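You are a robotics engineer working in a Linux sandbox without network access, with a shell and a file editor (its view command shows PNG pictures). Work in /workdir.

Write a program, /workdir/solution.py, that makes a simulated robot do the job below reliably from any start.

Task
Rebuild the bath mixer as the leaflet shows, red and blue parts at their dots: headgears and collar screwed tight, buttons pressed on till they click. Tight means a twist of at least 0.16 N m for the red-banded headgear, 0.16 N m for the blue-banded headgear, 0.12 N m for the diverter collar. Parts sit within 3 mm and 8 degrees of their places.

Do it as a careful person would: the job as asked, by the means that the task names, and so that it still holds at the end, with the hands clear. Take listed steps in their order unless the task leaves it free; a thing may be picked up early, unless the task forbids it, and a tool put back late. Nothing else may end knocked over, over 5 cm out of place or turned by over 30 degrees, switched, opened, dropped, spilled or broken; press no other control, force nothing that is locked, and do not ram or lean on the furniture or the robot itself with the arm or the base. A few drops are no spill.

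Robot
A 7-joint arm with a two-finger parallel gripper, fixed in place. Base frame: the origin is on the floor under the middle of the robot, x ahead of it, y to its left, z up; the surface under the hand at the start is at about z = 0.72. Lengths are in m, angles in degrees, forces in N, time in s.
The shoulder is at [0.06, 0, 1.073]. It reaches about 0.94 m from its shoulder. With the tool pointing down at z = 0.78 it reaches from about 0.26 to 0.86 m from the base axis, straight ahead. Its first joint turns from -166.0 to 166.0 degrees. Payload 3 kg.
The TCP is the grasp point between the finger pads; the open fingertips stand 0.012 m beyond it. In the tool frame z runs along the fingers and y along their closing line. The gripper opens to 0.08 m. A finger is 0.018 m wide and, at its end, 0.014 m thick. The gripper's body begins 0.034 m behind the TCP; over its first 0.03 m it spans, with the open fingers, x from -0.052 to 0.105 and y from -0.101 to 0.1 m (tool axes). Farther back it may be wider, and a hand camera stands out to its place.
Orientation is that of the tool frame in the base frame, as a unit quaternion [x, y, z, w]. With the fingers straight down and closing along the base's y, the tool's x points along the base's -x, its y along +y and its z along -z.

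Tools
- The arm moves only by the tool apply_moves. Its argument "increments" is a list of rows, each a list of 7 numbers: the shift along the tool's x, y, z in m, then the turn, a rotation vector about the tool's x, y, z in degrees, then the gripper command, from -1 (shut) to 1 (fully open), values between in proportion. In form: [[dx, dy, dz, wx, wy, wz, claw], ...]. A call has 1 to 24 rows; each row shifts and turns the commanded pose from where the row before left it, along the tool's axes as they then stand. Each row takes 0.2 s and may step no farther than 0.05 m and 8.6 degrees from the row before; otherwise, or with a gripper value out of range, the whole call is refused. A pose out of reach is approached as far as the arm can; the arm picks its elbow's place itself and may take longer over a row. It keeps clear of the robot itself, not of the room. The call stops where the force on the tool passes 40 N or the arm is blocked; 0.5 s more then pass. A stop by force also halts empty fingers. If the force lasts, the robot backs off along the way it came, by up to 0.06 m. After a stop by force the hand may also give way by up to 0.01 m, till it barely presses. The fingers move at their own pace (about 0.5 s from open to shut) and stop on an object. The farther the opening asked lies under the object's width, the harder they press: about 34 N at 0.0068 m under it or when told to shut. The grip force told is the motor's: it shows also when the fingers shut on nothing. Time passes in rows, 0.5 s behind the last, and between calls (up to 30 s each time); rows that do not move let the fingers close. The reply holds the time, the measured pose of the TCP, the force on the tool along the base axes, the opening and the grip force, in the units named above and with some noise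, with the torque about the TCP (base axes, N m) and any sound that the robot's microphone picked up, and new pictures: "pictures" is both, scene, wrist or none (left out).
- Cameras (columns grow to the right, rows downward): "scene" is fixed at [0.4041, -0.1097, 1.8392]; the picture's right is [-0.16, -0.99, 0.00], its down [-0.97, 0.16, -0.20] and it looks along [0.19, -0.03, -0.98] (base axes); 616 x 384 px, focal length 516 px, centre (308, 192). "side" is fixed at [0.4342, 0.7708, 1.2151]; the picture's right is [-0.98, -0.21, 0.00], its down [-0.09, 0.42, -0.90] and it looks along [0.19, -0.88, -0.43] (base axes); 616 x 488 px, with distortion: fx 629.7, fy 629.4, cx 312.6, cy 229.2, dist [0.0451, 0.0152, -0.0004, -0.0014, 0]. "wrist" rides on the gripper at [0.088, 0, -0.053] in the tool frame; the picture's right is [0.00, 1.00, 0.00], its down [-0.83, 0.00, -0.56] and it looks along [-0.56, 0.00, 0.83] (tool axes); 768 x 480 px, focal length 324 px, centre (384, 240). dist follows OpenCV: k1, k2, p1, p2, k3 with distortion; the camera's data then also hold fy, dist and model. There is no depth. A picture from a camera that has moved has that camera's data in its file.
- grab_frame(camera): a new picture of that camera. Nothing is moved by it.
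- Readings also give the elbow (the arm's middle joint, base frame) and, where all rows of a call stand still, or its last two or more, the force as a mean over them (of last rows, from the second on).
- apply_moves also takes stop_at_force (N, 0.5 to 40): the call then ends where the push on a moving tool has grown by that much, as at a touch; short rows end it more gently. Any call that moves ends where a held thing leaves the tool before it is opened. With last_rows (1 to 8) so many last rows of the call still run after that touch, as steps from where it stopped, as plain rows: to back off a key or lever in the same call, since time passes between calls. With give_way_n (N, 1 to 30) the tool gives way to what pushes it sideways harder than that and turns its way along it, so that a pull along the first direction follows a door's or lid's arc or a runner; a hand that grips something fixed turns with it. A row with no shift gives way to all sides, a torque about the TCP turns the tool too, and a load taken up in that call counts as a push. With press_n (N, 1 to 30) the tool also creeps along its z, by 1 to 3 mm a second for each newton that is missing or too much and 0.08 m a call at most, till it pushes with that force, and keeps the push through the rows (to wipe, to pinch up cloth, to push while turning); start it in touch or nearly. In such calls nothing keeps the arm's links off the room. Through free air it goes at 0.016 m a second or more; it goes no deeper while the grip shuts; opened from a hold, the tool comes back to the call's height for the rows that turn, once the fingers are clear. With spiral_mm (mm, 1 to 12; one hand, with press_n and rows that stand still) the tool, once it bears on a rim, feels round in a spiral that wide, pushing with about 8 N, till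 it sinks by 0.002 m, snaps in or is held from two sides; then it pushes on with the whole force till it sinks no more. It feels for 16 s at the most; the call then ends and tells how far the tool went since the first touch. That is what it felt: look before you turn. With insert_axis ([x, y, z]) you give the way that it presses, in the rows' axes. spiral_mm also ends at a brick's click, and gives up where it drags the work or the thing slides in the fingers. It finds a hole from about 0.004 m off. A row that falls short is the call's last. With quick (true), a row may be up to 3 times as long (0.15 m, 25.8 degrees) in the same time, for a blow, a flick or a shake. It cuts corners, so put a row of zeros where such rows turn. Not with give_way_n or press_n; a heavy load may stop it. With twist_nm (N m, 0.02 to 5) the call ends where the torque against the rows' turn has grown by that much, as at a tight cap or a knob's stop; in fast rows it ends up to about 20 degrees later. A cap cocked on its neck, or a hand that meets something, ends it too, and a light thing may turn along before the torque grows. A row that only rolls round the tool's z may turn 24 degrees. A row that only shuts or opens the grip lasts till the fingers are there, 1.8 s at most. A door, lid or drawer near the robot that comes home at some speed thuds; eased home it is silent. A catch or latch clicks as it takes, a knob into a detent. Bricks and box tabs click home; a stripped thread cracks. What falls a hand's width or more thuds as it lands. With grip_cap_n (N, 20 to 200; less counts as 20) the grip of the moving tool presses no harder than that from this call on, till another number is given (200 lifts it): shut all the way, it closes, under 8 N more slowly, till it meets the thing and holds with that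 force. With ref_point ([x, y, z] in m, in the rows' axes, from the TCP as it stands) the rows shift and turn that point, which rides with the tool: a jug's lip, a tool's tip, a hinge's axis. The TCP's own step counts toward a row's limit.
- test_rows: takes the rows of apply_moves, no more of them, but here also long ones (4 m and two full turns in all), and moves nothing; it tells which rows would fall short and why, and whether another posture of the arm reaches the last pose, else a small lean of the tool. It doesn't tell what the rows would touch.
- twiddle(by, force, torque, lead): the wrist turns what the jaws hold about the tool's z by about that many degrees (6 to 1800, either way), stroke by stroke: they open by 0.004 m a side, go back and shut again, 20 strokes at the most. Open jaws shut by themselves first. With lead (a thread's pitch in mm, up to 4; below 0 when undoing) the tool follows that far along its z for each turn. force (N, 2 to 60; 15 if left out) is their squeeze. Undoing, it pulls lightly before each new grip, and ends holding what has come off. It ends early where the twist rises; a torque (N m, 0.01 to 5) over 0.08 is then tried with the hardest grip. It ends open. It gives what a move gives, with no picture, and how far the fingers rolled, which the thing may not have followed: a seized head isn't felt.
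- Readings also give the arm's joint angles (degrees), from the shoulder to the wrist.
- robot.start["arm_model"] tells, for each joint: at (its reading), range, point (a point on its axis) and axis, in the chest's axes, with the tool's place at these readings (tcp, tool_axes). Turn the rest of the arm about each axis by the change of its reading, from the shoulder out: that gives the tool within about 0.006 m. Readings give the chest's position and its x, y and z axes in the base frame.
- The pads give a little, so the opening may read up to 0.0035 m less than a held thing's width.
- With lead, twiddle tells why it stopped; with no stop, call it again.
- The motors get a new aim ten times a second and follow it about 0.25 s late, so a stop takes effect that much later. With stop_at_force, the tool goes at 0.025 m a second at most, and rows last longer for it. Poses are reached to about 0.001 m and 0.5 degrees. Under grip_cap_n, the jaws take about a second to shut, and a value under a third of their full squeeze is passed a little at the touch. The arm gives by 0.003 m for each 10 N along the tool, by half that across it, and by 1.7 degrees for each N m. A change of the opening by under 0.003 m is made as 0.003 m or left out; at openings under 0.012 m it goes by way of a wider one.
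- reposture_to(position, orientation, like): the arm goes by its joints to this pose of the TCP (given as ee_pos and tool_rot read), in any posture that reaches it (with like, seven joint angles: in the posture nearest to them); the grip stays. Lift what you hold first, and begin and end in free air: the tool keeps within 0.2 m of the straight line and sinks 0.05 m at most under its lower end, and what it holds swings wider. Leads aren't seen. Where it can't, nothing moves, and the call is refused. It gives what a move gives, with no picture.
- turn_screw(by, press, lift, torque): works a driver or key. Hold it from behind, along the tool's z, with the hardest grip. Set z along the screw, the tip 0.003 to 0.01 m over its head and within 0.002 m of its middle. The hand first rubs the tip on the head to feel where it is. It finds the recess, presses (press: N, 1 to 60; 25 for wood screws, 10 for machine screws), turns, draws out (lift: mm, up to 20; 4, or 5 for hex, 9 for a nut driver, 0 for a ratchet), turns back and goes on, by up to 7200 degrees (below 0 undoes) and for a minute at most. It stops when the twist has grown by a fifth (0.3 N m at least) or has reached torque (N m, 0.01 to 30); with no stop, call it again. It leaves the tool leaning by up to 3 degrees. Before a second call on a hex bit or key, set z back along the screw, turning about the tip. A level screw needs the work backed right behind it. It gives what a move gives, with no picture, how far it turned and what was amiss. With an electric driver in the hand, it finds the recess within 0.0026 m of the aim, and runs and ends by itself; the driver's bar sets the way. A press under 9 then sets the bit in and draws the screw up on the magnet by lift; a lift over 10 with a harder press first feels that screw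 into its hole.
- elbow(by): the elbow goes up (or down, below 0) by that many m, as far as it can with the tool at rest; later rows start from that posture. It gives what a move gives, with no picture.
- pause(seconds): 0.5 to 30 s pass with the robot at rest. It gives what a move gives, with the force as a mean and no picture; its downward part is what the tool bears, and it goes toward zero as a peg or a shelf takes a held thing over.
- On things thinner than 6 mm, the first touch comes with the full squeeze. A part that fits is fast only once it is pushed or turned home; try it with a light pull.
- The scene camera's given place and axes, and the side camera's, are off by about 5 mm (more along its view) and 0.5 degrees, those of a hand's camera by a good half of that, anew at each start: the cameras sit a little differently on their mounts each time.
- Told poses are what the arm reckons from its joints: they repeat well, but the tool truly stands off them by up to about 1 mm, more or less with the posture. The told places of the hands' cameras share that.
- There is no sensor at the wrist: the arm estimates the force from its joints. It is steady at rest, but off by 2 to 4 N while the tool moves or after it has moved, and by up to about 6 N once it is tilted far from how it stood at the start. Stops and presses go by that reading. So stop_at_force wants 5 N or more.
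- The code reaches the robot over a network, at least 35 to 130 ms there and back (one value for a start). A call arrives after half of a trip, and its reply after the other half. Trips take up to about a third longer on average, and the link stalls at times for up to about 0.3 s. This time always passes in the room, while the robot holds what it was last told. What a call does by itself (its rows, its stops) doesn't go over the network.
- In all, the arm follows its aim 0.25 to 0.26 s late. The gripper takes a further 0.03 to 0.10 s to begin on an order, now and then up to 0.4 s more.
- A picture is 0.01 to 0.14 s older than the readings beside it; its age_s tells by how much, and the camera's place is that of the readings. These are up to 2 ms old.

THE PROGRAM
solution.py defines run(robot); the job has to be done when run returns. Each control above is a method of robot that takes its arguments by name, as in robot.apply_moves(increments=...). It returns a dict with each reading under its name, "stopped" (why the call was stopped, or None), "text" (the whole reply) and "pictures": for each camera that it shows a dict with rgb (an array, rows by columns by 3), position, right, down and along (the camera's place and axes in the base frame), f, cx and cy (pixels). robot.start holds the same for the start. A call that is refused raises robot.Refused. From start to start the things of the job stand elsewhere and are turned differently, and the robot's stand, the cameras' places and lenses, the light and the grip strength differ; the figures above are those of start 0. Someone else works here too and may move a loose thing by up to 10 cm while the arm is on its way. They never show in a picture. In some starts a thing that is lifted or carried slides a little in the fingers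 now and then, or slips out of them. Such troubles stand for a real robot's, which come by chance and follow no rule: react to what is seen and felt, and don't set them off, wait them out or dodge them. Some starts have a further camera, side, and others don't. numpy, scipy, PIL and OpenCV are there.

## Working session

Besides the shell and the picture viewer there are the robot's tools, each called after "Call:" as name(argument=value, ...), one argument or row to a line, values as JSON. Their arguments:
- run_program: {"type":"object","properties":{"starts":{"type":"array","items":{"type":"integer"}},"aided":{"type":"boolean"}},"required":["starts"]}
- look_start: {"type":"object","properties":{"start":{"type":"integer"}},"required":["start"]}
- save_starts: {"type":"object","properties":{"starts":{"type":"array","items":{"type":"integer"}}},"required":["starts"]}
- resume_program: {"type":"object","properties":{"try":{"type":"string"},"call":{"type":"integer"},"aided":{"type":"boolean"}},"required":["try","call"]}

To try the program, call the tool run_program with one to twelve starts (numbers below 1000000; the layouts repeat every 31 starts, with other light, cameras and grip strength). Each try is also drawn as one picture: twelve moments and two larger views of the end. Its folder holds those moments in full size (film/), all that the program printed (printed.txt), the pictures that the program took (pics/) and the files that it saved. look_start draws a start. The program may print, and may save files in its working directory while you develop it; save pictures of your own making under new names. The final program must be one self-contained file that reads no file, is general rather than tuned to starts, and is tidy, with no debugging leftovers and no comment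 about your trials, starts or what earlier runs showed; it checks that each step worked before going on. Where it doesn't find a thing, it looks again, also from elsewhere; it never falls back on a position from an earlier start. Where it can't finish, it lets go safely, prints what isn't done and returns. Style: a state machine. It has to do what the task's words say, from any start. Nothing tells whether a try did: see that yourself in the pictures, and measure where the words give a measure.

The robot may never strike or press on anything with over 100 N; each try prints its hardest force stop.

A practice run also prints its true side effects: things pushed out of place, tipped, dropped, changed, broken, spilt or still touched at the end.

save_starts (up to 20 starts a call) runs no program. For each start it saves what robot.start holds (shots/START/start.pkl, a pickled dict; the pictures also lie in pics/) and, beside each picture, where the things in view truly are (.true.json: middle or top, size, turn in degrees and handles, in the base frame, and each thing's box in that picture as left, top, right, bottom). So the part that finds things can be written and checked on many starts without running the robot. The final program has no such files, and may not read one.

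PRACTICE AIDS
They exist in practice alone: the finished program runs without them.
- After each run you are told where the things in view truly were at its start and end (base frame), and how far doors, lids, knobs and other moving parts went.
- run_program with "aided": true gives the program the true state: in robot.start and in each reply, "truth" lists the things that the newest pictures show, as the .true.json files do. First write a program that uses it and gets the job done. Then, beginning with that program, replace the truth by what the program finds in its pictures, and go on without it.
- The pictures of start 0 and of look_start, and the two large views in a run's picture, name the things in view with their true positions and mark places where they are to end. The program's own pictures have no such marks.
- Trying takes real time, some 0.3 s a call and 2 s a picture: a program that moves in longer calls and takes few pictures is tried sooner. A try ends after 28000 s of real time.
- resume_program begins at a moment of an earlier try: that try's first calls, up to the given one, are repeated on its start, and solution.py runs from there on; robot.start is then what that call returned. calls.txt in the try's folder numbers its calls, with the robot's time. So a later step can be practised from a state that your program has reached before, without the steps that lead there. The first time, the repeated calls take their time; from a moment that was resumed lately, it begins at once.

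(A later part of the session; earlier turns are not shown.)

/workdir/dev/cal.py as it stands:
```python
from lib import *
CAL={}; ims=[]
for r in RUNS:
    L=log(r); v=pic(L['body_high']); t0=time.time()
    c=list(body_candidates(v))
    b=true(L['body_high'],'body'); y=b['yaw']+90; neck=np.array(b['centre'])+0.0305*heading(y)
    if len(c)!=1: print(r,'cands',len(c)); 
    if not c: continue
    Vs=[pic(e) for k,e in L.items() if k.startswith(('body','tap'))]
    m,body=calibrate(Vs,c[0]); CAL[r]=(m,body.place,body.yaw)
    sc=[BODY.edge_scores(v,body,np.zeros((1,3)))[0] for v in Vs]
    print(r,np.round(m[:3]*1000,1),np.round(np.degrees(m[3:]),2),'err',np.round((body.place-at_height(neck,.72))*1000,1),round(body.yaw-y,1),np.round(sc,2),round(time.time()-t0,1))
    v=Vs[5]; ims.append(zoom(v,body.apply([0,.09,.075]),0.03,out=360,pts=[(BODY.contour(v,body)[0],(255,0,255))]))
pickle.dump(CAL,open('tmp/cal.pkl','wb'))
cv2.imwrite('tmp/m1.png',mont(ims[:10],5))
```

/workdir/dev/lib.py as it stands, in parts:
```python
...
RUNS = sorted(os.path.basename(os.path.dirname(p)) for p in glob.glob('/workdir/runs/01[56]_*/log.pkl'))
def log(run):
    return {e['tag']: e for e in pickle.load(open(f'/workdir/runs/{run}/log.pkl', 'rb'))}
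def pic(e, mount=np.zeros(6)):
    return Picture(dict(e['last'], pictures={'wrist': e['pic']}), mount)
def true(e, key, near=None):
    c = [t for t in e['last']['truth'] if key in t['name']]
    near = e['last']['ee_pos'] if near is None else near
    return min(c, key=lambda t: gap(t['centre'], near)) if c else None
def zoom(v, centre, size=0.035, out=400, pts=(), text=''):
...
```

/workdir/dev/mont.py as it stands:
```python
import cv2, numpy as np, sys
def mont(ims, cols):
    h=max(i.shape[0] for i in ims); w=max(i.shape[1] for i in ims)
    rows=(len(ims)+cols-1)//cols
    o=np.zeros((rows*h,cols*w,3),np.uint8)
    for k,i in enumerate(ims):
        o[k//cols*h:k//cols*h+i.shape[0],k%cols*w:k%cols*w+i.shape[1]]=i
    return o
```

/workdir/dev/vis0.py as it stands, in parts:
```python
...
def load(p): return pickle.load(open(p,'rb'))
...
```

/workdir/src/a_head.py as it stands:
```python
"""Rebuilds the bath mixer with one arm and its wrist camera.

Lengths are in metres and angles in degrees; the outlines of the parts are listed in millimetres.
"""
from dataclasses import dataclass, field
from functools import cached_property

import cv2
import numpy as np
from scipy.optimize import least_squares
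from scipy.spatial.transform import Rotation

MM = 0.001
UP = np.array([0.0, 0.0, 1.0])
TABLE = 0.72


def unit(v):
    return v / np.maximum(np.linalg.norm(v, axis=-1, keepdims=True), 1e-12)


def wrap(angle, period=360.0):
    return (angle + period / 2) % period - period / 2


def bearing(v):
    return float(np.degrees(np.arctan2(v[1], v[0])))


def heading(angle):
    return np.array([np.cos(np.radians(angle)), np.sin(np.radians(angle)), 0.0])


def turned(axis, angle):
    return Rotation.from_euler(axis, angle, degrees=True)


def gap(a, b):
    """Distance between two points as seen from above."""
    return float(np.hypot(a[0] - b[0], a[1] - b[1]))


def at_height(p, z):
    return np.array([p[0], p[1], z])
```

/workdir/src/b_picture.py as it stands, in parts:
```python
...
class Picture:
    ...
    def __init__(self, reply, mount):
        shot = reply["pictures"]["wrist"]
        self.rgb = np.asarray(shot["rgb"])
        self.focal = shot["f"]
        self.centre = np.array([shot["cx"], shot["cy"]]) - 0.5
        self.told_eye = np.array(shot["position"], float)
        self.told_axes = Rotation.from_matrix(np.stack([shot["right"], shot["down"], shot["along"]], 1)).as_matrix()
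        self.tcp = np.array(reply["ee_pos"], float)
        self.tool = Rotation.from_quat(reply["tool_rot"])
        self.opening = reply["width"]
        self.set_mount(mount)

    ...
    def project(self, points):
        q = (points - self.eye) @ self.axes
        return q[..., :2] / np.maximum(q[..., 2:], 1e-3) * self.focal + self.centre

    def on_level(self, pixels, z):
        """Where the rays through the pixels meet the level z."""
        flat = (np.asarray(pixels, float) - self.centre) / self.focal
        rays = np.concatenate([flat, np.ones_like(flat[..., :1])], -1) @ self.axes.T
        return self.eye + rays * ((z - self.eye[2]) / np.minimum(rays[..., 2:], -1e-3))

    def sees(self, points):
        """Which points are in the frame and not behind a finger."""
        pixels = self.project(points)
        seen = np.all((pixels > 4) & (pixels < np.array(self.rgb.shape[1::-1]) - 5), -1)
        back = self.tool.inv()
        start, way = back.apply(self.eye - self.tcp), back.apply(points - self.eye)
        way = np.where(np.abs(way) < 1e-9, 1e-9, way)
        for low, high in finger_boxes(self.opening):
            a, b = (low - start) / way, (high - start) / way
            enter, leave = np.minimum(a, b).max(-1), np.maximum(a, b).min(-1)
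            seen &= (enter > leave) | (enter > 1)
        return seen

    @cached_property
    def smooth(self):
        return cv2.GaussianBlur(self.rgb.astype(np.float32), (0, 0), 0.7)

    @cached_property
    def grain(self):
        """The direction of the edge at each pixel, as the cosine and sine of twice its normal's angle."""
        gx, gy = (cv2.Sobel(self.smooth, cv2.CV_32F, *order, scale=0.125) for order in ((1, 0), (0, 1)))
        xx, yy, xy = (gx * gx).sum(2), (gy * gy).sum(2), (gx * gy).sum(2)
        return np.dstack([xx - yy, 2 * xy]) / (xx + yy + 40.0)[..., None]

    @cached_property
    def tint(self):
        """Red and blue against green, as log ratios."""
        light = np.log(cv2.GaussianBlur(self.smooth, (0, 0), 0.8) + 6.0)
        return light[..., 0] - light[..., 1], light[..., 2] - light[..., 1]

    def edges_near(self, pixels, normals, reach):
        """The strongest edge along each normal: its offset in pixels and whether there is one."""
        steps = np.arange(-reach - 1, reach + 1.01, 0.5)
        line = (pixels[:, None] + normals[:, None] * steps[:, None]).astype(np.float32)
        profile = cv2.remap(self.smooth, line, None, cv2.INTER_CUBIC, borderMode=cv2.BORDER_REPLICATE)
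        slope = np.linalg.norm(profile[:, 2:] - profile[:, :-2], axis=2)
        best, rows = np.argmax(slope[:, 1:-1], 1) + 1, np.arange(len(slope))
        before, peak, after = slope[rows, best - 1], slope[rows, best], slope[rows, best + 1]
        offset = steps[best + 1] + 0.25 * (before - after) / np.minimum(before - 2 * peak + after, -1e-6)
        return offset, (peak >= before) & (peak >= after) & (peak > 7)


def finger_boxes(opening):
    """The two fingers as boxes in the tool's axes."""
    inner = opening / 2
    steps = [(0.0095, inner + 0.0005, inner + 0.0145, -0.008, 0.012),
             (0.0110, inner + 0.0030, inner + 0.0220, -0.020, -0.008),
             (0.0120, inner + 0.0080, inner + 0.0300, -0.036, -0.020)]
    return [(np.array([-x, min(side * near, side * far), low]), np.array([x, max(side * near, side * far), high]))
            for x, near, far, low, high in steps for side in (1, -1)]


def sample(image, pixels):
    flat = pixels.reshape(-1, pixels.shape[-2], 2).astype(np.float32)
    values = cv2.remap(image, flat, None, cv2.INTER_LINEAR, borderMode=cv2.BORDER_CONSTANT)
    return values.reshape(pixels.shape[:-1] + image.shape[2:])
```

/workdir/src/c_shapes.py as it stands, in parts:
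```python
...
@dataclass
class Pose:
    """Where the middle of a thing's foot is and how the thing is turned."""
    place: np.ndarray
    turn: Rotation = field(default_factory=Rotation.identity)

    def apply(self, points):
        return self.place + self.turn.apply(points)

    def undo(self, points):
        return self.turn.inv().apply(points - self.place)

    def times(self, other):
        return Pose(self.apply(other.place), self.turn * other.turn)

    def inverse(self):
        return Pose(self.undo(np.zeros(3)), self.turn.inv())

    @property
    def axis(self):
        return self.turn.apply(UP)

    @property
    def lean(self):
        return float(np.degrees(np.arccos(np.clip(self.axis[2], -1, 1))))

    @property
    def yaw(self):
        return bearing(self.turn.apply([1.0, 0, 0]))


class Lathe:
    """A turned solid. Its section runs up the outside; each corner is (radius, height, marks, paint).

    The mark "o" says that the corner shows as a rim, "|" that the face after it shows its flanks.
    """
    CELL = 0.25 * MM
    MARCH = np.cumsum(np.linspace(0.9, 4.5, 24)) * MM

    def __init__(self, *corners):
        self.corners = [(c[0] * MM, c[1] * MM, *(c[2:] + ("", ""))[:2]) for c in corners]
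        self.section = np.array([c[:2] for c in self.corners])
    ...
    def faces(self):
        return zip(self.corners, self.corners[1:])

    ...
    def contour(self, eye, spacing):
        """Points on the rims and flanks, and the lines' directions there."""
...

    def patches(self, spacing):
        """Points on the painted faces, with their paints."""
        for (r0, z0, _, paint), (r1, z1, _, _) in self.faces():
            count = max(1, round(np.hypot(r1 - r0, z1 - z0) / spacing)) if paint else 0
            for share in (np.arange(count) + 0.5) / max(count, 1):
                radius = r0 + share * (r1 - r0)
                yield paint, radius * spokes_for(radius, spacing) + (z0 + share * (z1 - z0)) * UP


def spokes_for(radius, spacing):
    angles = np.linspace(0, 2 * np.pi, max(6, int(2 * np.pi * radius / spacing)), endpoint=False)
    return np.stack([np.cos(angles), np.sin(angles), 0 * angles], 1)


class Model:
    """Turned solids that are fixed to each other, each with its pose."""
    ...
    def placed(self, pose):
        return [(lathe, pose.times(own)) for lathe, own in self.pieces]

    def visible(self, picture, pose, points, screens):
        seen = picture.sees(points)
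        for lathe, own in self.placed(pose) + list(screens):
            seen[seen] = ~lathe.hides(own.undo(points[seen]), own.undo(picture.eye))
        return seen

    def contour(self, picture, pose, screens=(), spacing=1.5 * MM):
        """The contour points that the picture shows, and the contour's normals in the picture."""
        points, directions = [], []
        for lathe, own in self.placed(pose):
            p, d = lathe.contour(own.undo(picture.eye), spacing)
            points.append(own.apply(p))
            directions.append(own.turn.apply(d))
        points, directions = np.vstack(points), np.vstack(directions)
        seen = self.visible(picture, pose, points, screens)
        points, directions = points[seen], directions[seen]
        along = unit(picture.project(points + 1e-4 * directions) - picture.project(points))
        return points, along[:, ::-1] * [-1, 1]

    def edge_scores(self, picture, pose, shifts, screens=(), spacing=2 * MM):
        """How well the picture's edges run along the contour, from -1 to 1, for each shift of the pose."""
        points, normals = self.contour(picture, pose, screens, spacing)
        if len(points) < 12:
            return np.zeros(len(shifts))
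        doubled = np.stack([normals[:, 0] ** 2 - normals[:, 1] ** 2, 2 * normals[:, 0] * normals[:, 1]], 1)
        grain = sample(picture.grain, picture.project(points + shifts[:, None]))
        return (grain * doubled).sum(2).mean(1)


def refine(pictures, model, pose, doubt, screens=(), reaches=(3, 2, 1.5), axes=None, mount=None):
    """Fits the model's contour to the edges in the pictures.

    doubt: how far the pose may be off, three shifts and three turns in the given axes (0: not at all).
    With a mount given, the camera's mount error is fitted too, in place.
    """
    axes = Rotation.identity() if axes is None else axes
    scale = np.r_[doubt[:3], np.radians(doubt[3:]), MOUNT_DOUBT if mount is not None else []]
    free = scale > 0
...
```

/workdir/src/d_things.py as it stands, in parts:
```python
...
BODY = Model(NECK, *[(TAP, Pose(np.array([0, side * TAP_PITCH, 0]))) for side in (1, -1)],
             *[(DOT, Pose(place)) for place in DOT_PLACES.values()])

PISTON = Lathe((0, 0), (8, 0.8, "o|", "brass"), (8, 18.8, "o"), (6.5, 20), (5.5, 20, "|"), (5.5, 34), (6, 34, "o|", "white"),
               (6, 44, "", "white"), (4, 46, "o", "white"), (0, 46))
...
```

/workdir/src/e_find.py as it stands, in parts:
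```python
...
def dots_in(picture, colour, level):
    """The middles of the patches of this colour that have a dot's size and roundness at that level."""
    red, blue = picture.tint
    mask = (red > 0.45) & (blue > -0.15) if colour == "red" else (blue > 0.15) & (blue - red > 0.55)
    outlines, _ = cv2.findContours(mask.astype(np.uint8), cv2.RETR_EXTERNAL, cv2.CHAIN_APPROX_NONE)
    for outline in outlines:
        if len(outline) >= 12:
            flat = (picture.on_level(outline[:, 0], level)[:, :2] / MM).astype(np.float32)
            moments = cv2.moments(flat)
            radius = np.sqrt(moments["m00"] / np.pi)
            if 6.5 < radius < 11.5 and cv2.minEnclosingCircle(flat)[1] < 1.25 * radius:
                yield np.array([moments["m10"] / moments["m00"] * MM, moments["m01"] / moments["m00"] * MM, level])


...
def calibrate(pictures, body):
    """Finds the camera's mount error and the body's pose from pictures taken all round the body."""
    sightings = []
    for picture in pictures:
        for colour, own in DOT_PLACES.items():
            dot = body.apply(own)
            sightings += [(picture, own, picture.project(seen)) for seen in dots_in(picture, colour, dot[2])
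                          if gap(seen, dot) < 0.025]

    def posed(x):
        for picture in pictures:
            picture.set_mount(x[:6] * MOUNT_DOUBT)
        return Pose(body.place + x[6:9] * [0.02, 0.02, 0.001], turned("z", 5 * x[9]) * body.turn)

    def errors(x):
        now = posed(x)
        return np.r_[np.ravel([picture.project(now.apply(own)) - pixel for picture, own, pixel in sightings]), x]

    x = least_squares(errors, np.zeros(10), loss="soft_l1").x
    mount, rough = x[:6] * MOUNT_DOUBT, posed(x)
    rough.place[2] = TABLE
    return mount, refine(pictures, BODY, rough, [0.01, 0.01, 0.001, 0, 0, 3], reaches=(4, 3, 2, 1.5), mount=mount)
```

```bash
cd /workdir && python3 - <<'E'
s=open('src/b_picture.py').read()
i=s.index('    @cached_property\n    def tint'); j=s.index('    def edges_near')
s=s[:i]+'''    @cached_property
    def broad_grain(self):
        return cv2.GaussianBlur(self.grain, (0, 0), 1.8)

    @cached_property
    def paints(self):
        """A mask for each paint, told apart by the log ratios of red and of blue to green."""
        light = np.log(self.smooth + 6.0)
        red, blue = light[..., 0] - light[..., 1], light[..., 2] - light[..., 1]
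        masks = {"red": (red > 0.45) & (red + blue > 0.35),
                 "blue": (red < -0.1) & (blue - red > 0.45),
                 "orange": (red > 0.33) & (blue < -0.36) & (red + blue < 0.35),
                 "brass": (red < 0.45) & (blue < -0.52),
                 "green": (red < -0.14) & (blue < -0.1) & (blue > -0.55),
                 "grey": (np.abs(red) < 0.14) & (np.abs(blue) < 0.18) & (light[..., 1] > 4.0)}
        return {name: mask.astype(np.uint8) for name, mask in masks.items()}

'''+s[j:]
open('src/b_picture.py','w').write(s)

s=open('src/c_shapes.py').read()
i=s.index('    def edge_scores'); j=s.index('def refine(')
s=s[:i]+'''    def match(self, picture, pose, shifts, screens=(), broad=False):
        """How well the picture shows the model, up to 1, for each shift of the pose; None if it is out of sight."""
        points, normals = self.contour(picture, pose, screens, 2 * MM)
        if len(points) < 15:
            return None
        doubled = np.stack([normals[:, 0] ** 2 - normals[:, 1] ** 2, 2 * normals[:, 0] * normals[:, 1]], 1)
        grain = sample(picture.broad_grain if broad else picture.grain, picture.project(points + shifts[:, None]))
        scores = (grain * doubled).sum(2).mean(1)
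        shares = []
        for paint, own in self.patches.items():
            points = pose.apply(own)
            points = points[self.visible(picture, pose, points, screens)]
            if len(points) >= 5:
                shares.append(sample(picture.paints[paint], picture.project(points + shifts[:, None])).mean(1))
        return scores - (0.6 * np.maximum(0.7 - np.mean(shares, 0), 0) if shares else 0)

    def score(self, pictures, pose, screens=()):
        """The mean match of the pictures that have the model in sight."""
        scores = [self.match(picture, pose, np.zeros((1, 3)), screens) for picture in pictures]
        scores = [score[0] for score in scores if score is not None]
        return float(np.mean(scores)) if scores else -1.0

    @cached_property
    def patches(self):
        found = {}
        for lathe, own in self.pieces:
            for paint, points in lathe.patches(3 * MM):
                found.setdefault(paint, []).append(own.apply(points))
        return {paint: np.vstack(points) for paint, points in found.items()}


def lattice(spans, step):
    """Shifts that fill a box, given by its half widths."""
    axes = [np.arange(-round(span / step), round(span / step) + 1) * step for span in spans]
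    return np.stack(np.meshgrid(*axes), -1).reshape(-1, 3)


def best_shift(pictures, model, pose, shifts, screens=(), broad=False):
    """The score and the pose of the shift that matches best."""
    scores = [model.match(picture, pose, shifts, screens, broad) for picture in pictures]
    scores = [score for score in scores if score is not None]
    if not scores:
        return -1.0, pose
    mean = np.mean(scores, 0)
    return float(mean.max()), Pose(pose.place + shifts[np.argmax(mean)], pose.turn)


'''+s[j:]
open('src/c_shapes.py','w').write(s)

s=open('src/d_things.py').read()
i=s.index('PISTON = ')
s=s[:i]+'''TRAY_SIZE = np.array([0.22, 0.24])
TRAY_FLOOR = 0.004
TRAY_RIM = 0.016

PISTON = Lathe((0, 0), (8, 0.8, "o|", "brass"), (8, 18.8, "o"), (6.5, 20), (5.5, 20, "|"), (5.5, 34), (6, 34, "o|", "grey"),
               (6, 44, "", "grey"), (4, 46, "o", "grey"), (0, 46))
COLLAR = Lathe((12.5, 0), (16, 0, "o|"), (16, 10), (15.8, 11.6, "o"), (14, 14, "o", "grey"), (6.4, 14, "o"), (6.4, 11),
               (12.5, 11))
JUMPER = Lathe((0, 0), (9.4, 0.4, "o|"), (9.5, 6, "o"), (8.2, 7, "", "brass"), (4.7, 7, "|", "brass"), (4.8, 25.8, "o"),
               (3.8, 26.9, "", "brass"), (0, 27))
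RING = Lathe((13.3, 0, "o"), (17.5, 0, "o|", "orange"), (17.6, 4.5, "o", "orange"), (13.2, 4.5, "o"))
SHROUD = Lathe((20.5, 0), (22.1, 0, "o|"), (22, 18, "|"), (20, 25, "|"), (16, 31), (11.9, 33.9, "o|"), (12, 37, "o", "grey"),
               (4.9, 37, "o"), (4.9, 33), (20.5, 18))
HUB = Lathe((4.9, 0), (11, 1, "o|"), (10.9, 15, "o"), (10, 15.9, "o", "grey"), (5.8, 16, "o"), (4.9, 14.8, "o"))
SPOKE = Lathe((0, 10), (4, 10, "|"), (3.2, 19, "|"), (5, 24, "|"), (5, 28), (3, 29.5), (0, 29.5))
HANDLE = Model(HUB, *[(SPOKE, Pose(0.008 * UP, turned("z", angle) * turned("y", 90))) for angle in (0, 90, 180, 270)])


def headgear(colour):
    return Lathe((0, 0), (10, 0), (10, 4), (16.4, 4.7, "o|"), (16.4, 6, "", "brass"), (12.5, 6, "", "brass"), (12.5, 20),
                 (9, 20, "o|", colour), (9.1, 30.1, "o"), (8, 31, "", colour), (4.3, 31, "o|", "brass"), (4.5, 58.5, "o"),
                 (3.3, 59.8, "o"), (0, 60))


def button(colour):
    return Lathe((0, 0), (10.2, 0.2, "o|", colour), (10, 10.2, "o", colour), (8, 11.5, "", colour), (0, 12))


@dataclass(eq=False)
class Part:
    """A part of the mixer. Its heights on the body are those of its foot over the table."""
    kind: str
    model: Model
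    side: int           # where it goes: 1 the hot tap, 0 the middle, -1 the cold tap
    tray: int           # the side of the tray that it comes in
    paint: str          # the paint by which it is spotted
    paint_at: float     # that paint's height over the foot
    tips: float         # the fingertips' height over the foot when it is carried
    width: float        # the opening of that grip
    entry: float        # where it first meets the body
    rest: float         # where lowering it ends
    seat: float         # where it sits in the end
    twist: float = 0.0  # the twist that screws it tight, in N m
    pose: Pose = None   # where it was last seen
    fitted: bool = False

    @property
    def name(self):
        return {1: "hot ", 0: "diverter ", -1: "cold "}[self.side] + self.kind

    @property
    def lathe(self):
        return self.model.pieces[0][0]

    @property
    def radius(self):
        return SPOKE.height if self.kind == "handle" else self.lathe.radius


def leaflet_parts():
    """The parts in the order of the leaflet."""
    def part(kind, shape, side, tray, paint, *sizes, twist=0.0):
        model = shape if isinstance(shape, Model) else Model(shape)
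        return Part(kind, model, side, tray, paint, *(size * MM for size in sizes), twist)

    taps = ((1, "red"), (-1, "blue"))
    return [part("piston", PISTON, 0, 1, "grey", 42, 31, 11, 92, 70, 70),
            part("collar", COLLAR, 0, -1, "grey", 14, 2.5, 31, 105, 87, 82, twist=0.22),
            *[part("jumper", JUMPER, side, side, "brass", 12, 15, 9, 80, 68, 68) for side, _ in taps],
            *[part("ring", RING, side, side, "orange", 4, -1.5, 34.3, 80, 76, 74.7) for side, _ in taps],
            *[part("headgear", headgear(colour), side, side, colour, 27, 21.5, 17, 95, 80, 76, twist=0.32)
              for side, colour in taps],
            *[part("shroud", SHROUD, side, side, "grey", 37, 9, 43, 104, 83, 75) for side, _ in taps],
            *[part("handle", HANDLE, side, side, "grey", 16, 2.5, 31.3, 136, 112, 112) for side, _ in taps],
            *[part("button", button(colour), side, side, colour, 9, 2.5, 19.5, 136, 130, 129) for side, colour in taps]]
'''
open('src/d_things.py','w').write(s)

s=open('src/e_find.py').read()
s=s.replace('''    red, blue = picture.tint
    mask = (red > 0.45) & (blue > -0.15) if colour == "red" else (blue > 0.15) & (blue - red > 0.55)
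    outlines, _ = cv2.findContours(mask.astype(np.uint8), cv2.RETR_EXTERNAL, cv2.CHAIN_APPROX_NONE)
''','''    outlines, _ = cv2.findContours(picture.paints[colour], cv2.RETR_EXTERNAL, cv2.CHAIN_APPROX_NONE)
''')
s+='''

# ---------------------------------------------------------------- finding trays and parts

def trays_in(picture):
    """The green areas in the picture: their poses, and whether each shows a whole tray."""
    mask = cv2.morphologyEx(picture.paints["green"], cv2.MORPH_OPEN, np.ones((3, 3), np.uint8))
    for outline in cv2.findContours(mask, cv2.RETR_EXTERNAL, cv2.CHAIN_APPROX_SIMPLE)[0]:
        flat = (picture.on_level(outline[:, 0], TABLE + TRAY_RIM)[:, :2] / MM).astype(np.float32)
        if len(flat) > 3 and 8e3 < cv2.contourArea(flat) < 8e4:
            middle, size, angle = cv2.minAreaRect(flat)
            place = at_height(np.array(middle) * MM, TABLE)
            yaw = bearing(place) + wrap(angle - bearing(place), 90)
            if size[0] != size[1]:
                yaw = bearing(place) + wrap(angle + 90 * (size[0] > size[1]) - bearing(place), 180)
            yield Pose(place, turned("z", yaw)), bool(np.abs(np.sort(size) * MM - TRAY_SIZE).max() < 0.008)


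def spot(picture, part, level, turns, screens=()):
    """The likeliest poses of the part, with their scores, if it rests at that level turned in one of these ways."""
    tile = 0.018
    model = Model(HUB) if part.kind == "handle" else part.model
    rows, columns = np.nonzero(picture.paints[part.paint][::2, ::2])
    found = []
    for turn in turns:
        foot = level - lowest(part, turn)
        mark = turn.apply(part.paint_at * UP)
        points = picture.on_level(np.stack([columns, rows], 1) * 2, foot + mark[2])
        points = points[(np.linalg.norm(points - picture.eye, axis=1) < 0.42) & picture.sees(points)]
        cells, counts = np.unique(np.round(points[:, :2] / tile), axis=0, return_counts=True)
        for cell in cells[counts >= 4]:
            start = Pose(at_height(cell * tile - mark[:2], foot), turn)
            found.append(best_shift([picture], model, start, lattice([0.011, 0.011, 0], 1.5 * MM), screens, broad=True))
    found = distinct(sorted(found, key=lambda hit: -hit[0])[:20], part)[:5]
    found = [best_shift([picture], model, pose, lattice([0.002, 0.002, 0], 0.5 * MM), screens) for _, pose in found]
    return sorted(found, key=lambda hit: -hit[0])


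def lowest(part, turn):
    """The height of the part's lowest point over its foot's middle, when it is turned so."""
    upright = turn.apply(UP)[2]
    return float((part.lathe.section @ [-np.sqrt(max(1 - upright ** 2, 0)), upright]).min())


def middle_of(part, pose):
    return pose.apply(part.lathe.height / 2 * UP)


def distinct(hits, part):
    kept = []
    for score, pose in hits:
        if all(gap(middle_of(part, pose), middle_of(part, other)) > 0.012 for _, other in kept):
            kept.append((score, pose))
    return kept
'''
open('src/e_find.py','w').write(s)
E
sed -i 's/BODY.edge_scores(v,body,np.zeros((1,3)))\[0\]/BODY.score([v],body)/' dev/cal.py
cat > dev/det.py <<'E'
from lib import *
CAL=pickle.load(open('tmp/cal.pkl','rb'))
PARTS=leaflet_parts(); S={}
for r in RUNS[::int(sys.argv[1])]:
    L=log(r); m=CAL[r][0]
    for k in(1,-1):
        e=L[f'tray{k}_1']; v=pic(e,m); t0=time.time()
        tr=sorted(trays_in(v),key=lambda t:gap(t[0].place,v.tcp))[0]; t=true(e,'tray')
        if t and gap(t['centre'],v.tcp)<.15 and (not tr[1] or gap(tr[0].place,t['centre'])>.003 or abs(tr[0].yaw-t['yaw']-90)>1.5): print(r,k,'tray',tr[1],np.round((tr[0].place-t['centre'])[:2]*1000,1),round(tr[0].yaw-t['yaw']-90,1))
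        for p in PARTS:
            if p.tray!=k: continue
            H=spot(v,p,.732 if p.kind=='ring' else .724,[Rotation.identity()])
            T=[t for t in e['last']['truth'] if p.kind in t['name'] and gap(t['centre'],v.tcp)<.25]
            good=[s for s,q in H if any(gap(q.place,t['centre'])<.004 for t in T)]; bad=[s for s,q in H if all(gap(q.place,t['centre'])>=.004 for t in e['last']['truth'] if p.kind in t['name'])]
            if T: S.setdefault(p.kind,[]).append((good[0] if good else -1,bad[0] if bad else -1))
print(time.time()-t0)
for k,x in S.items():
    x=np.array(x); print(k,'true',np.sort(x[:,0])[:5].round(2),np.median(x[:,0]).round(2),'false',np.sort(x[:,1])[::-1][:5].round(2),'margin',np.sort(x[:,0]-x[:,1])[:4].round(2))
E
python3 dev/det.py 1
```

```text
015_start11 1 tray True [-3.4 -3. ] -0.0
015_start3 1 tray True [-3.  -0.4] -0.1
016_start11 1 tray True [-3.3 -2.8] -0.1
016_start15 1 tray False [16.3 -2.8] -0.3
1.8988914489746094
piston true [0.65 0.65 0.66 0.66 0.67] 0.68 false [0.25 0.21 0.21 0.2  0.19] margin [0.44 0.45 0.46 0.51]
jumper true [0.53 0.56 0.56 0.6  0.6 ] 0.68 false [0.57 0.56 0.54 0.53 0.5 ] margin [0.02 0.03 0.05 0.07]
ring true [0.6  0.95 0.95 0.95 0.96] 0.96 false [0.3  0.28 0.27 0.26 0.25] margin [0.57 0.66 0.68 0.69]
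headgear true [0.62 0.65 0.66 0.68 0.7 ] 0.74 false [0.18 0.17 0.16 0.16 0.16] margin [0.55 0.58 0.61 0.61]
shroud true [0.53 0.55 0.56 0.57 0.57] 0.62 false [0.52 0.49 0.49 0.47 0.43] margin [0.06 0.11 0.11 0.15]
handle true [-1.   -1.   -1.    0.37  0.41] 0.51 false [0.56 0.54 0.48 0.47 0.46] margin [-1.42 -1.41 -1.39 -0.13]
button true [0.81 0.84 0.85 0.86 0.86] 0.89 false [0.79 0.77 0.76 0.75 0.75] margin [0.12 0.14 0.15 0.15]
collar true [0.62 0.63 0.64 0.65 0.65] 0.66 false [0.42 0.42 0.41 0.4  0.38] margin [0.25 0.26 0.27 0.28]
```

```bash
cd /workdir && python3 - <<'E'
s=open('src/b_picture.py').read()
i=s.index('    def sees('); j=s.index('    @cached_property\n    def smooth')
s=s[:i]+'''    def sees(self, points, screens=()):
        """Which points are in the frame, and hidden neither by a finger nor by one of the screens."""
        pixels = self.project(points)
        seen = np.all((pixels > 4) & (pixels < np.array(self.rgb.shape[1::-1]) - 5), -1)
        for solid, pose in self.fingers + list(screens):
            if seen.any():
                seen[seen] = ~solid.hides(pose.undo(points[seen]), pose.undo(self.eye))
        return seen

'''+s[j:]
s=s.replace('''        self.tcp = np.array(reply["ee_pos"], float)
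        self.tool = Rotation.from_quat(reply["tool_rot"])
        self.opening = reply["width"]
''','''        self.tool = tool_pose(reply)
        self.fingers = [(box, self.tool) for box in finger_boxes(reply["width"])]
''')
i=s.index('def finger_boxes'); j=s.index('def sample(')
s=s[:i]+s[j:]
open('src/b_picture.py','w').write(s)

s=open('src/c_shapes.py').read()
i=s.index('@dataclass\nclass Pose'); j=s.index('class Lathe')
s=s[:i]+'''class Box:
    """A block between two corners."""

    def __init__(self, one, other):
        self.low, self.high = np.minimum(one, other) * MM, np.maximum(one, other) * MM

    def hides(self, points, eye):
        way = np.where(np.abs(points - eye) < 1e-9, 1e-9, points - eye)
        a, b = (self.low - eye) / way, (self.high - eye) / way
        enter, leave = np.minimum(a, b).max(-1), np.maximum(a, b).min(-1)
        return (enter < leave) & (enter < 1)

    def distance(self, points):
        """How far the points are outside the block; below 0 inside it."""
        beyond = np.maximum(self.low - points, points - self.high)
        return np.linalg.norm(np.maximum(beyond, 0), axis=-1) + np.minimum(beyond.max(-1), 0)

    @cached_property
    def cloud(self):
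        """Points on the block's faces."""
        counts = np.ceil((self.high - self.low) / (6 * MM)).astype(int) + 1
        points = np.stack(np.meshgrid(*map(np.linspace, self.low, self.high, counts)), -1).reshape(-1, 3)
        return points[self.distance(points) > -1e-6]


'''+s[j:]
s=s.replace('''    def patches(self, spacing):
        """Points on the painted faces, with their paints."""
        for (r0, z0, _, paint), (r1, z1, _, _) in self.faces():
            count = max(1, round(np.hypot(r1 - r0, z1 - z0) / spacing)) if paint else 0
            for share in (np.arange(count) + 0.5) / max(count, 1):
                radius = r0 + share * (r1 - r0)
                yield paint, radius * spokes_for(radius, spacing) + (z0 + share * (z1 - z0)) * UP
''','''    def patches(self, spacing):
        """Points on each face, with the face's paint."""
        for (r0, z0, _, paint), (r1, z1, _, _) in self.faces():
            count = max(1, round(np.hypot(r1 - r0, z1 - z0) / spacing))
            for share in (np.arange(count) + 0.5) / count:
                radius = r0 + share * (r1 - r0)
                yield paint, radius * spokes_for(radius, spacing) + (z0 + share * (z1 - z0)) * UP

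    @cached_property
    def cloud(self):
        return np.vstack([points for _, points in self.patches(4 * MM)])
''')
s=s.replace('''    def visible(self, picture, pose, points, screens):
        seen = picture.sees(points)
        for lathe, own in self.placed(pose) + list(screens):
            seen[seen] = ~lathe.hides(own.undo(points[seen]), own.undo(picture.eye))
        return seen

''','')
s=s.replace("seen = self.visible(picture, pose, points, screens)","seen = picture.sees(points, [*self.placed(pose), *screens])")
s=s.replace("points = points[self.visible(picture, pose, points, screens)]","points = points[picture.sees(points, [*self.placed(pose), *screens])]")
s=s.replace("for paint, points in found.items()}","for paint, points in found.items() if paint}")
open('src/c_shapes.py','w').write(s)

open('src/a_head.py','a').write('''

class Pose:
    """A place and a turn. For a part, the place is the middle of its foot."""

    def __init__(self, place, turn=None):
        self.place = np.array(place, float)
        self.turn = Rotation.identity() if turn is None else turn
        self.matrix = self.turn.as_matrix()

    def apply(self, points):
        return self.place + np.asarray(points) @ self.matrix.T

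    def undo(self, points):
        return (points - self.place) @ self.matrix

    def times(self, other):
        return Pose(self.apply(other.place), self.turn * other.turn)

    def inverse(self):
        return Pose(self.undo(np.zeros(3)), self.turn.inv())

    def shifted(self, shift):
        return Pose(self.place + shift, self.turn)

    def at(self, z):
        return Pose(at_height(self.place, z), self.turn)

    @property
    def axis(self):
        return self.matrix[:, 2]

    @property
    def lean(self):
        return float(np.degrees(np.arccos(np.clip(self.axis[2], -1, 1))))

    @property
    def yaw(self):
        return bearing(self.matrix[:, 1]) - 90


def tool_pose(reply):
    return Pose(reply["ee_pos"], Rotation.from_quat(reply["tool_rot"]))
''')

s=open('src/d_things.py').read()
s=s.replace('''TRAY_SIZE =''','''BOARD = Box((-65, -135, 0), (45, 135, 29))
PIPES = [Box((-13, -66, 45), (13, 66, 72)), Box((-106, -11, 45), (-14, 11, 76))]
TRAY_WALLS = [Box((side * 107, -120, 0), (side * 110, 120, 16)) for side in (1, -1)]
TRAY_WALLS += [Box((-110, side * 117, 0), (110, side * 120, 16)) for side in (1, -1)]
TRAY_SIZE =''')
s=s.replace('''

@dataclass(eq=False)
class Part''','''

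def finger_boxes(opening):
    """The two fingers in the tool's axes; they flare outwards above their pads."""
    inner = opening / 2 / MM
    steps = [(9.5, 0.5, 14.5, 12, -8), (11, 3, 22, -8, -20), (12, 8, 30, -20, -34)]
    return [Box((-x, side * (inner + near), low), (x, side * (inner + far), high))
            for x, near, far, low, high in steps for side in (1, -1)]


HAND = [Box((-21, -102, -34), (21, 102, -60)), Box((-32, -104, -60), (32, 104, -110)),
        Box((-53, -20, -47), (-30, 20, -92)), Box((68, -20, -44), (120, 20, -92)), Box((-50, -50, -100), (50, 50, -250))]


@dataclass(eq=False)
class Part''')
open('src/d_things.py','w').write(s)

s=open('src/e_find.py').read()
s=s.replace("    rough.place[2] = TABLE\n","").replace("refine(pictures, BODY, rough,","refine(pictures, BODY, rough.at(TABLE),")
i=s.index('def spot('); j=s.index('def lowest(')
s=s[:i]+'''def spot(picture, part, level, turns, screens=()):
    """The likeliest poses of the part, with their scores, if it rests at that level turned in one of these ways."""
    tile, spread = 0.018, lattice([0.011, 0.011, 0], 1.5 * MM)
    rows, columns = np.nonzero(picture.paints[part.paint][::2, ::2])
    pixels = np.stack([columns, rows], 1) * 2
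    floor = picture.on_level(pixels, level + MM)
    near = np.linalg.norm(floor - picture.eye, axis=1) < 0.45
    pixels = pixels[near][picture.sees(floor[near], screens)]
    found = []
    for turn in turns:
        mark = turn.apply(part.paint_at * UP)
        points = picture.on_level(pixels, level - lowest(part, turn) + mark[2]) - mark
        cells, counts = np.unique(np.round(points[:, :2] / tile), axis=0, return_counts=True)
        cells = cells[counts >= 4]
        for block in np.unique(cells // 4, axis=0):
            places = np.array([at_height(cell * tile, points[0, 2]) for cell in cells[(cells // 4 == block).all(1)]])
            shifts = places[:, None] - places.mean(0) + spread
            start = Pose(places.mean(0), turn)
            scores = part.model.match(picture, start, shifts.reshape(-1, 3), broad=True)
            if scores is not None:
                found += [(row.max(), start.shifted(own[row.argmax()])) for row, own in zip(scores.reshape(len(places), -1), shifts)]
    found = [sharpen([picture], part, pose, screens) for _, pose in distinct(found, part)[:4]]
    return distinct(found, part)


def sharpen(pictures, part, pose, screens=()):
    """The best match close to a rough pose; a handle or a lying part is also turned a little."""
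    middle = middle_of(part, pose)
    hits = []
    for angle in (0, -3, 3, -6, 6) if part.kind == "handle" or 30 < pose.lean < 150 else (0,):
        turn = turned("z", angle)
        start = Pose(middle + turn.apply(pose.place - middle), turn * pose.turn)
        hits.append(best_shift(pictures, part.model, start, lattice([0.002, 0.002, 0], 0.5 * MM), screens))
    return max(hits, key=lambda hit: hit[0])


def upright_turns(part):
    return [turned("z", angle) for angle in range(0, 90 if part.kind == "handle" else 1, 15)]


def survey(picture, parts, screens=()):
    """Looks for parts that stand in a tray. The plainest come first, and no two are seen in the same spot."""
    order = ["headgear", "ring", "piston", "collar", "shroud", "handle", "jumper", "button"]
    screens, found = list(screens), {}
    for part in sorted(parts, key=lambda part: order.index(part.kind)):
        level = TABLE + (RING_POST if part.kind == "ring" else TRAY_FLOOR)
        found[part] = [hit for hit in spot(picture, part, level, upright_turns(part), screens) if hit[0] > 0.35]
        if found[part] and found[part][0][0] > 0.45:
            screens += part.model.placed(found[part][0][1])
    return found


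'''+s[j:]
s=s.replace('''def distinct(hits, part):
    kept = []
    for score, pose in hits:
''','''def distinct(hits, part):
    """The hits from the best down, one for each spot."""
    kept = []
    for score, pose in sorted(hits, key=lambda hit: -hit[0])[:60]:
''')
open('src/e_find.py','w').write(s)
s=open('src/d_things.py').read()
s=s.replace("TRAY_RIM = 0.016\n","TRAY_RIM = 0.016\nRING_POST = 0.012\n")
open('src/d_things.py','w').write(s)
E
cat > dev/det.py <<'E'
from lib import *
CAL=pickle.load(open('tmp/cal.pkl','rb'))
PARTS=leaflet_parts(); S={}
for r in RUNS[::int(sys.argv[1])]:
    L=log(r); m,bp,by=CAL[r]; body=Pose(bp,turned('z',by)); scr=BODY.placed(body)+[(b,body) for b in [BOARD,*PIPES]]
    for k in(1,-1):
        e=L[f'tray{k}_1']; v=pic(e,m); t0=time.time()
        F=survey(v,[p for p in PARTS if p.tray==k],scr)
        for p,H in F.items():
            T=[t for t in e['last']['truth'] if p.kind in t['name'] and gap(t['centre'],v.tool.place)<.25]
            good=[s for s,q in H if any(gap(q.place,t['centre'])<.004 for t in T)]; bad=[s for s,q in H if all(gap(q.place,t['centre'])>=.004 for t in e['last']['truth'] if p.kind in t['name'])]
            if T: S.setdefault(p.kind,[]).append((good[0] if good else -1,bad[0] if bad else 0))
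            if T and not good: print(r,k,p.name,T[0]['centre'],[(round(s,2),q.place) for s,q in H])
print(time.time()-t0)
for k,x in S.items():
    x=np.array(x); print(k,'true',np.sort(x[:,0])[:5].round(2),np.median(x[:,0]).round(2),'false',np.sort(x[:,1])[::-1][:5].round(2),'margin',np.sort(x[:,0]-x[:,1])[:4].round(2))
E
python3 dev/det.py 1
```

```text
2.699763774871826
headgear true [0.62 0.65 0.66 0.68 0.7 ] 0.74 false [0. 0. 0. 0. 0.] margin [0.62 0.65 0.66 0.68]
ring true [0.95 0.95 0.95 0.96 0.96] 0.96 false [0.57 0.44 0.39 0.39 0.36] margin [0.39 0.53 0.56 0.58]
piston true [0.65 0.65 0.66 0.66 0.67] 0.68 false [0. 0. 0. 0. 0.] margin [0.65 0.65 0.66 0.66]
shroud true [0.53 0.55 0.56 0.57 0.57] 0.62 false [0.49 0.47 0.41 0.4  0.39] margin [0.11 0.16 0.16 0.16]
handle true [0.37 0.38 0.39 0.43 0.46] 0.57 false [0.51 0.51 0.47 0.44 0.43] margin [0.05 0.07 0.08 0.09]
jumper true [0.53 0.56 0.56 0.6  0.6 ] 0.68 false [0.74 0.7  0.66 0.64 0.64] margin [-0.04 -0.02 -0.01  0.01]
button true [0.81 0.84 0.85 0.86 0.86] 0.89 false [0.66 0.59 0.   0.   0.  ] margin [0.23 0.24 0.81 0.85]
collar true [0.62 0.63 0.64 0.65 0.65] 0.66 false [0.42 0.42 0.41 0.4  0.38] margin [0.25 0.26 0.27 0.28]
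```

```bash
cd /workdir && cat > dev/det2.py <<'E'
from lib import *
CAL=pickle.load(open('tmp/cal.pkl','rb'))
PARTS=leaflet_parts(); ims=[]
for r in RUNS[::2]:
    L=log(r); m,bp,by=CAL[r]; body=Pose(bp,turned('z',by)); scr=BODY.placed(body)+[(b,body) for b in [BOARD,*PIPES]]
    for k in(1,-1):
        e=L[f'tray{k}_1']; v=pic(e,m)
        F=survey(v,[p for p in PARTS if p.tray==k],scr)
        for p,H in F.items():
            for s,q in H:
                ok=any(gap(q.place,t['centre'])<.004 for t in e['last']['truth'] if p.kind in t['name'])
                if (not ok and s>.46) or (ok and s<.48): ims.append(zoom(v,middle_of(p,q),0.04,out=220,pts=[(p.model.contour(v,q,spacing=.003)[0],(255,0,255))],text=f'{p.kind} {s:.2f} {ok}'))
cv2.imwrite('tmp/m1.png',mont(ims[:24],8))
E
python3 dev/det2.py
```

```text
(no output)
```

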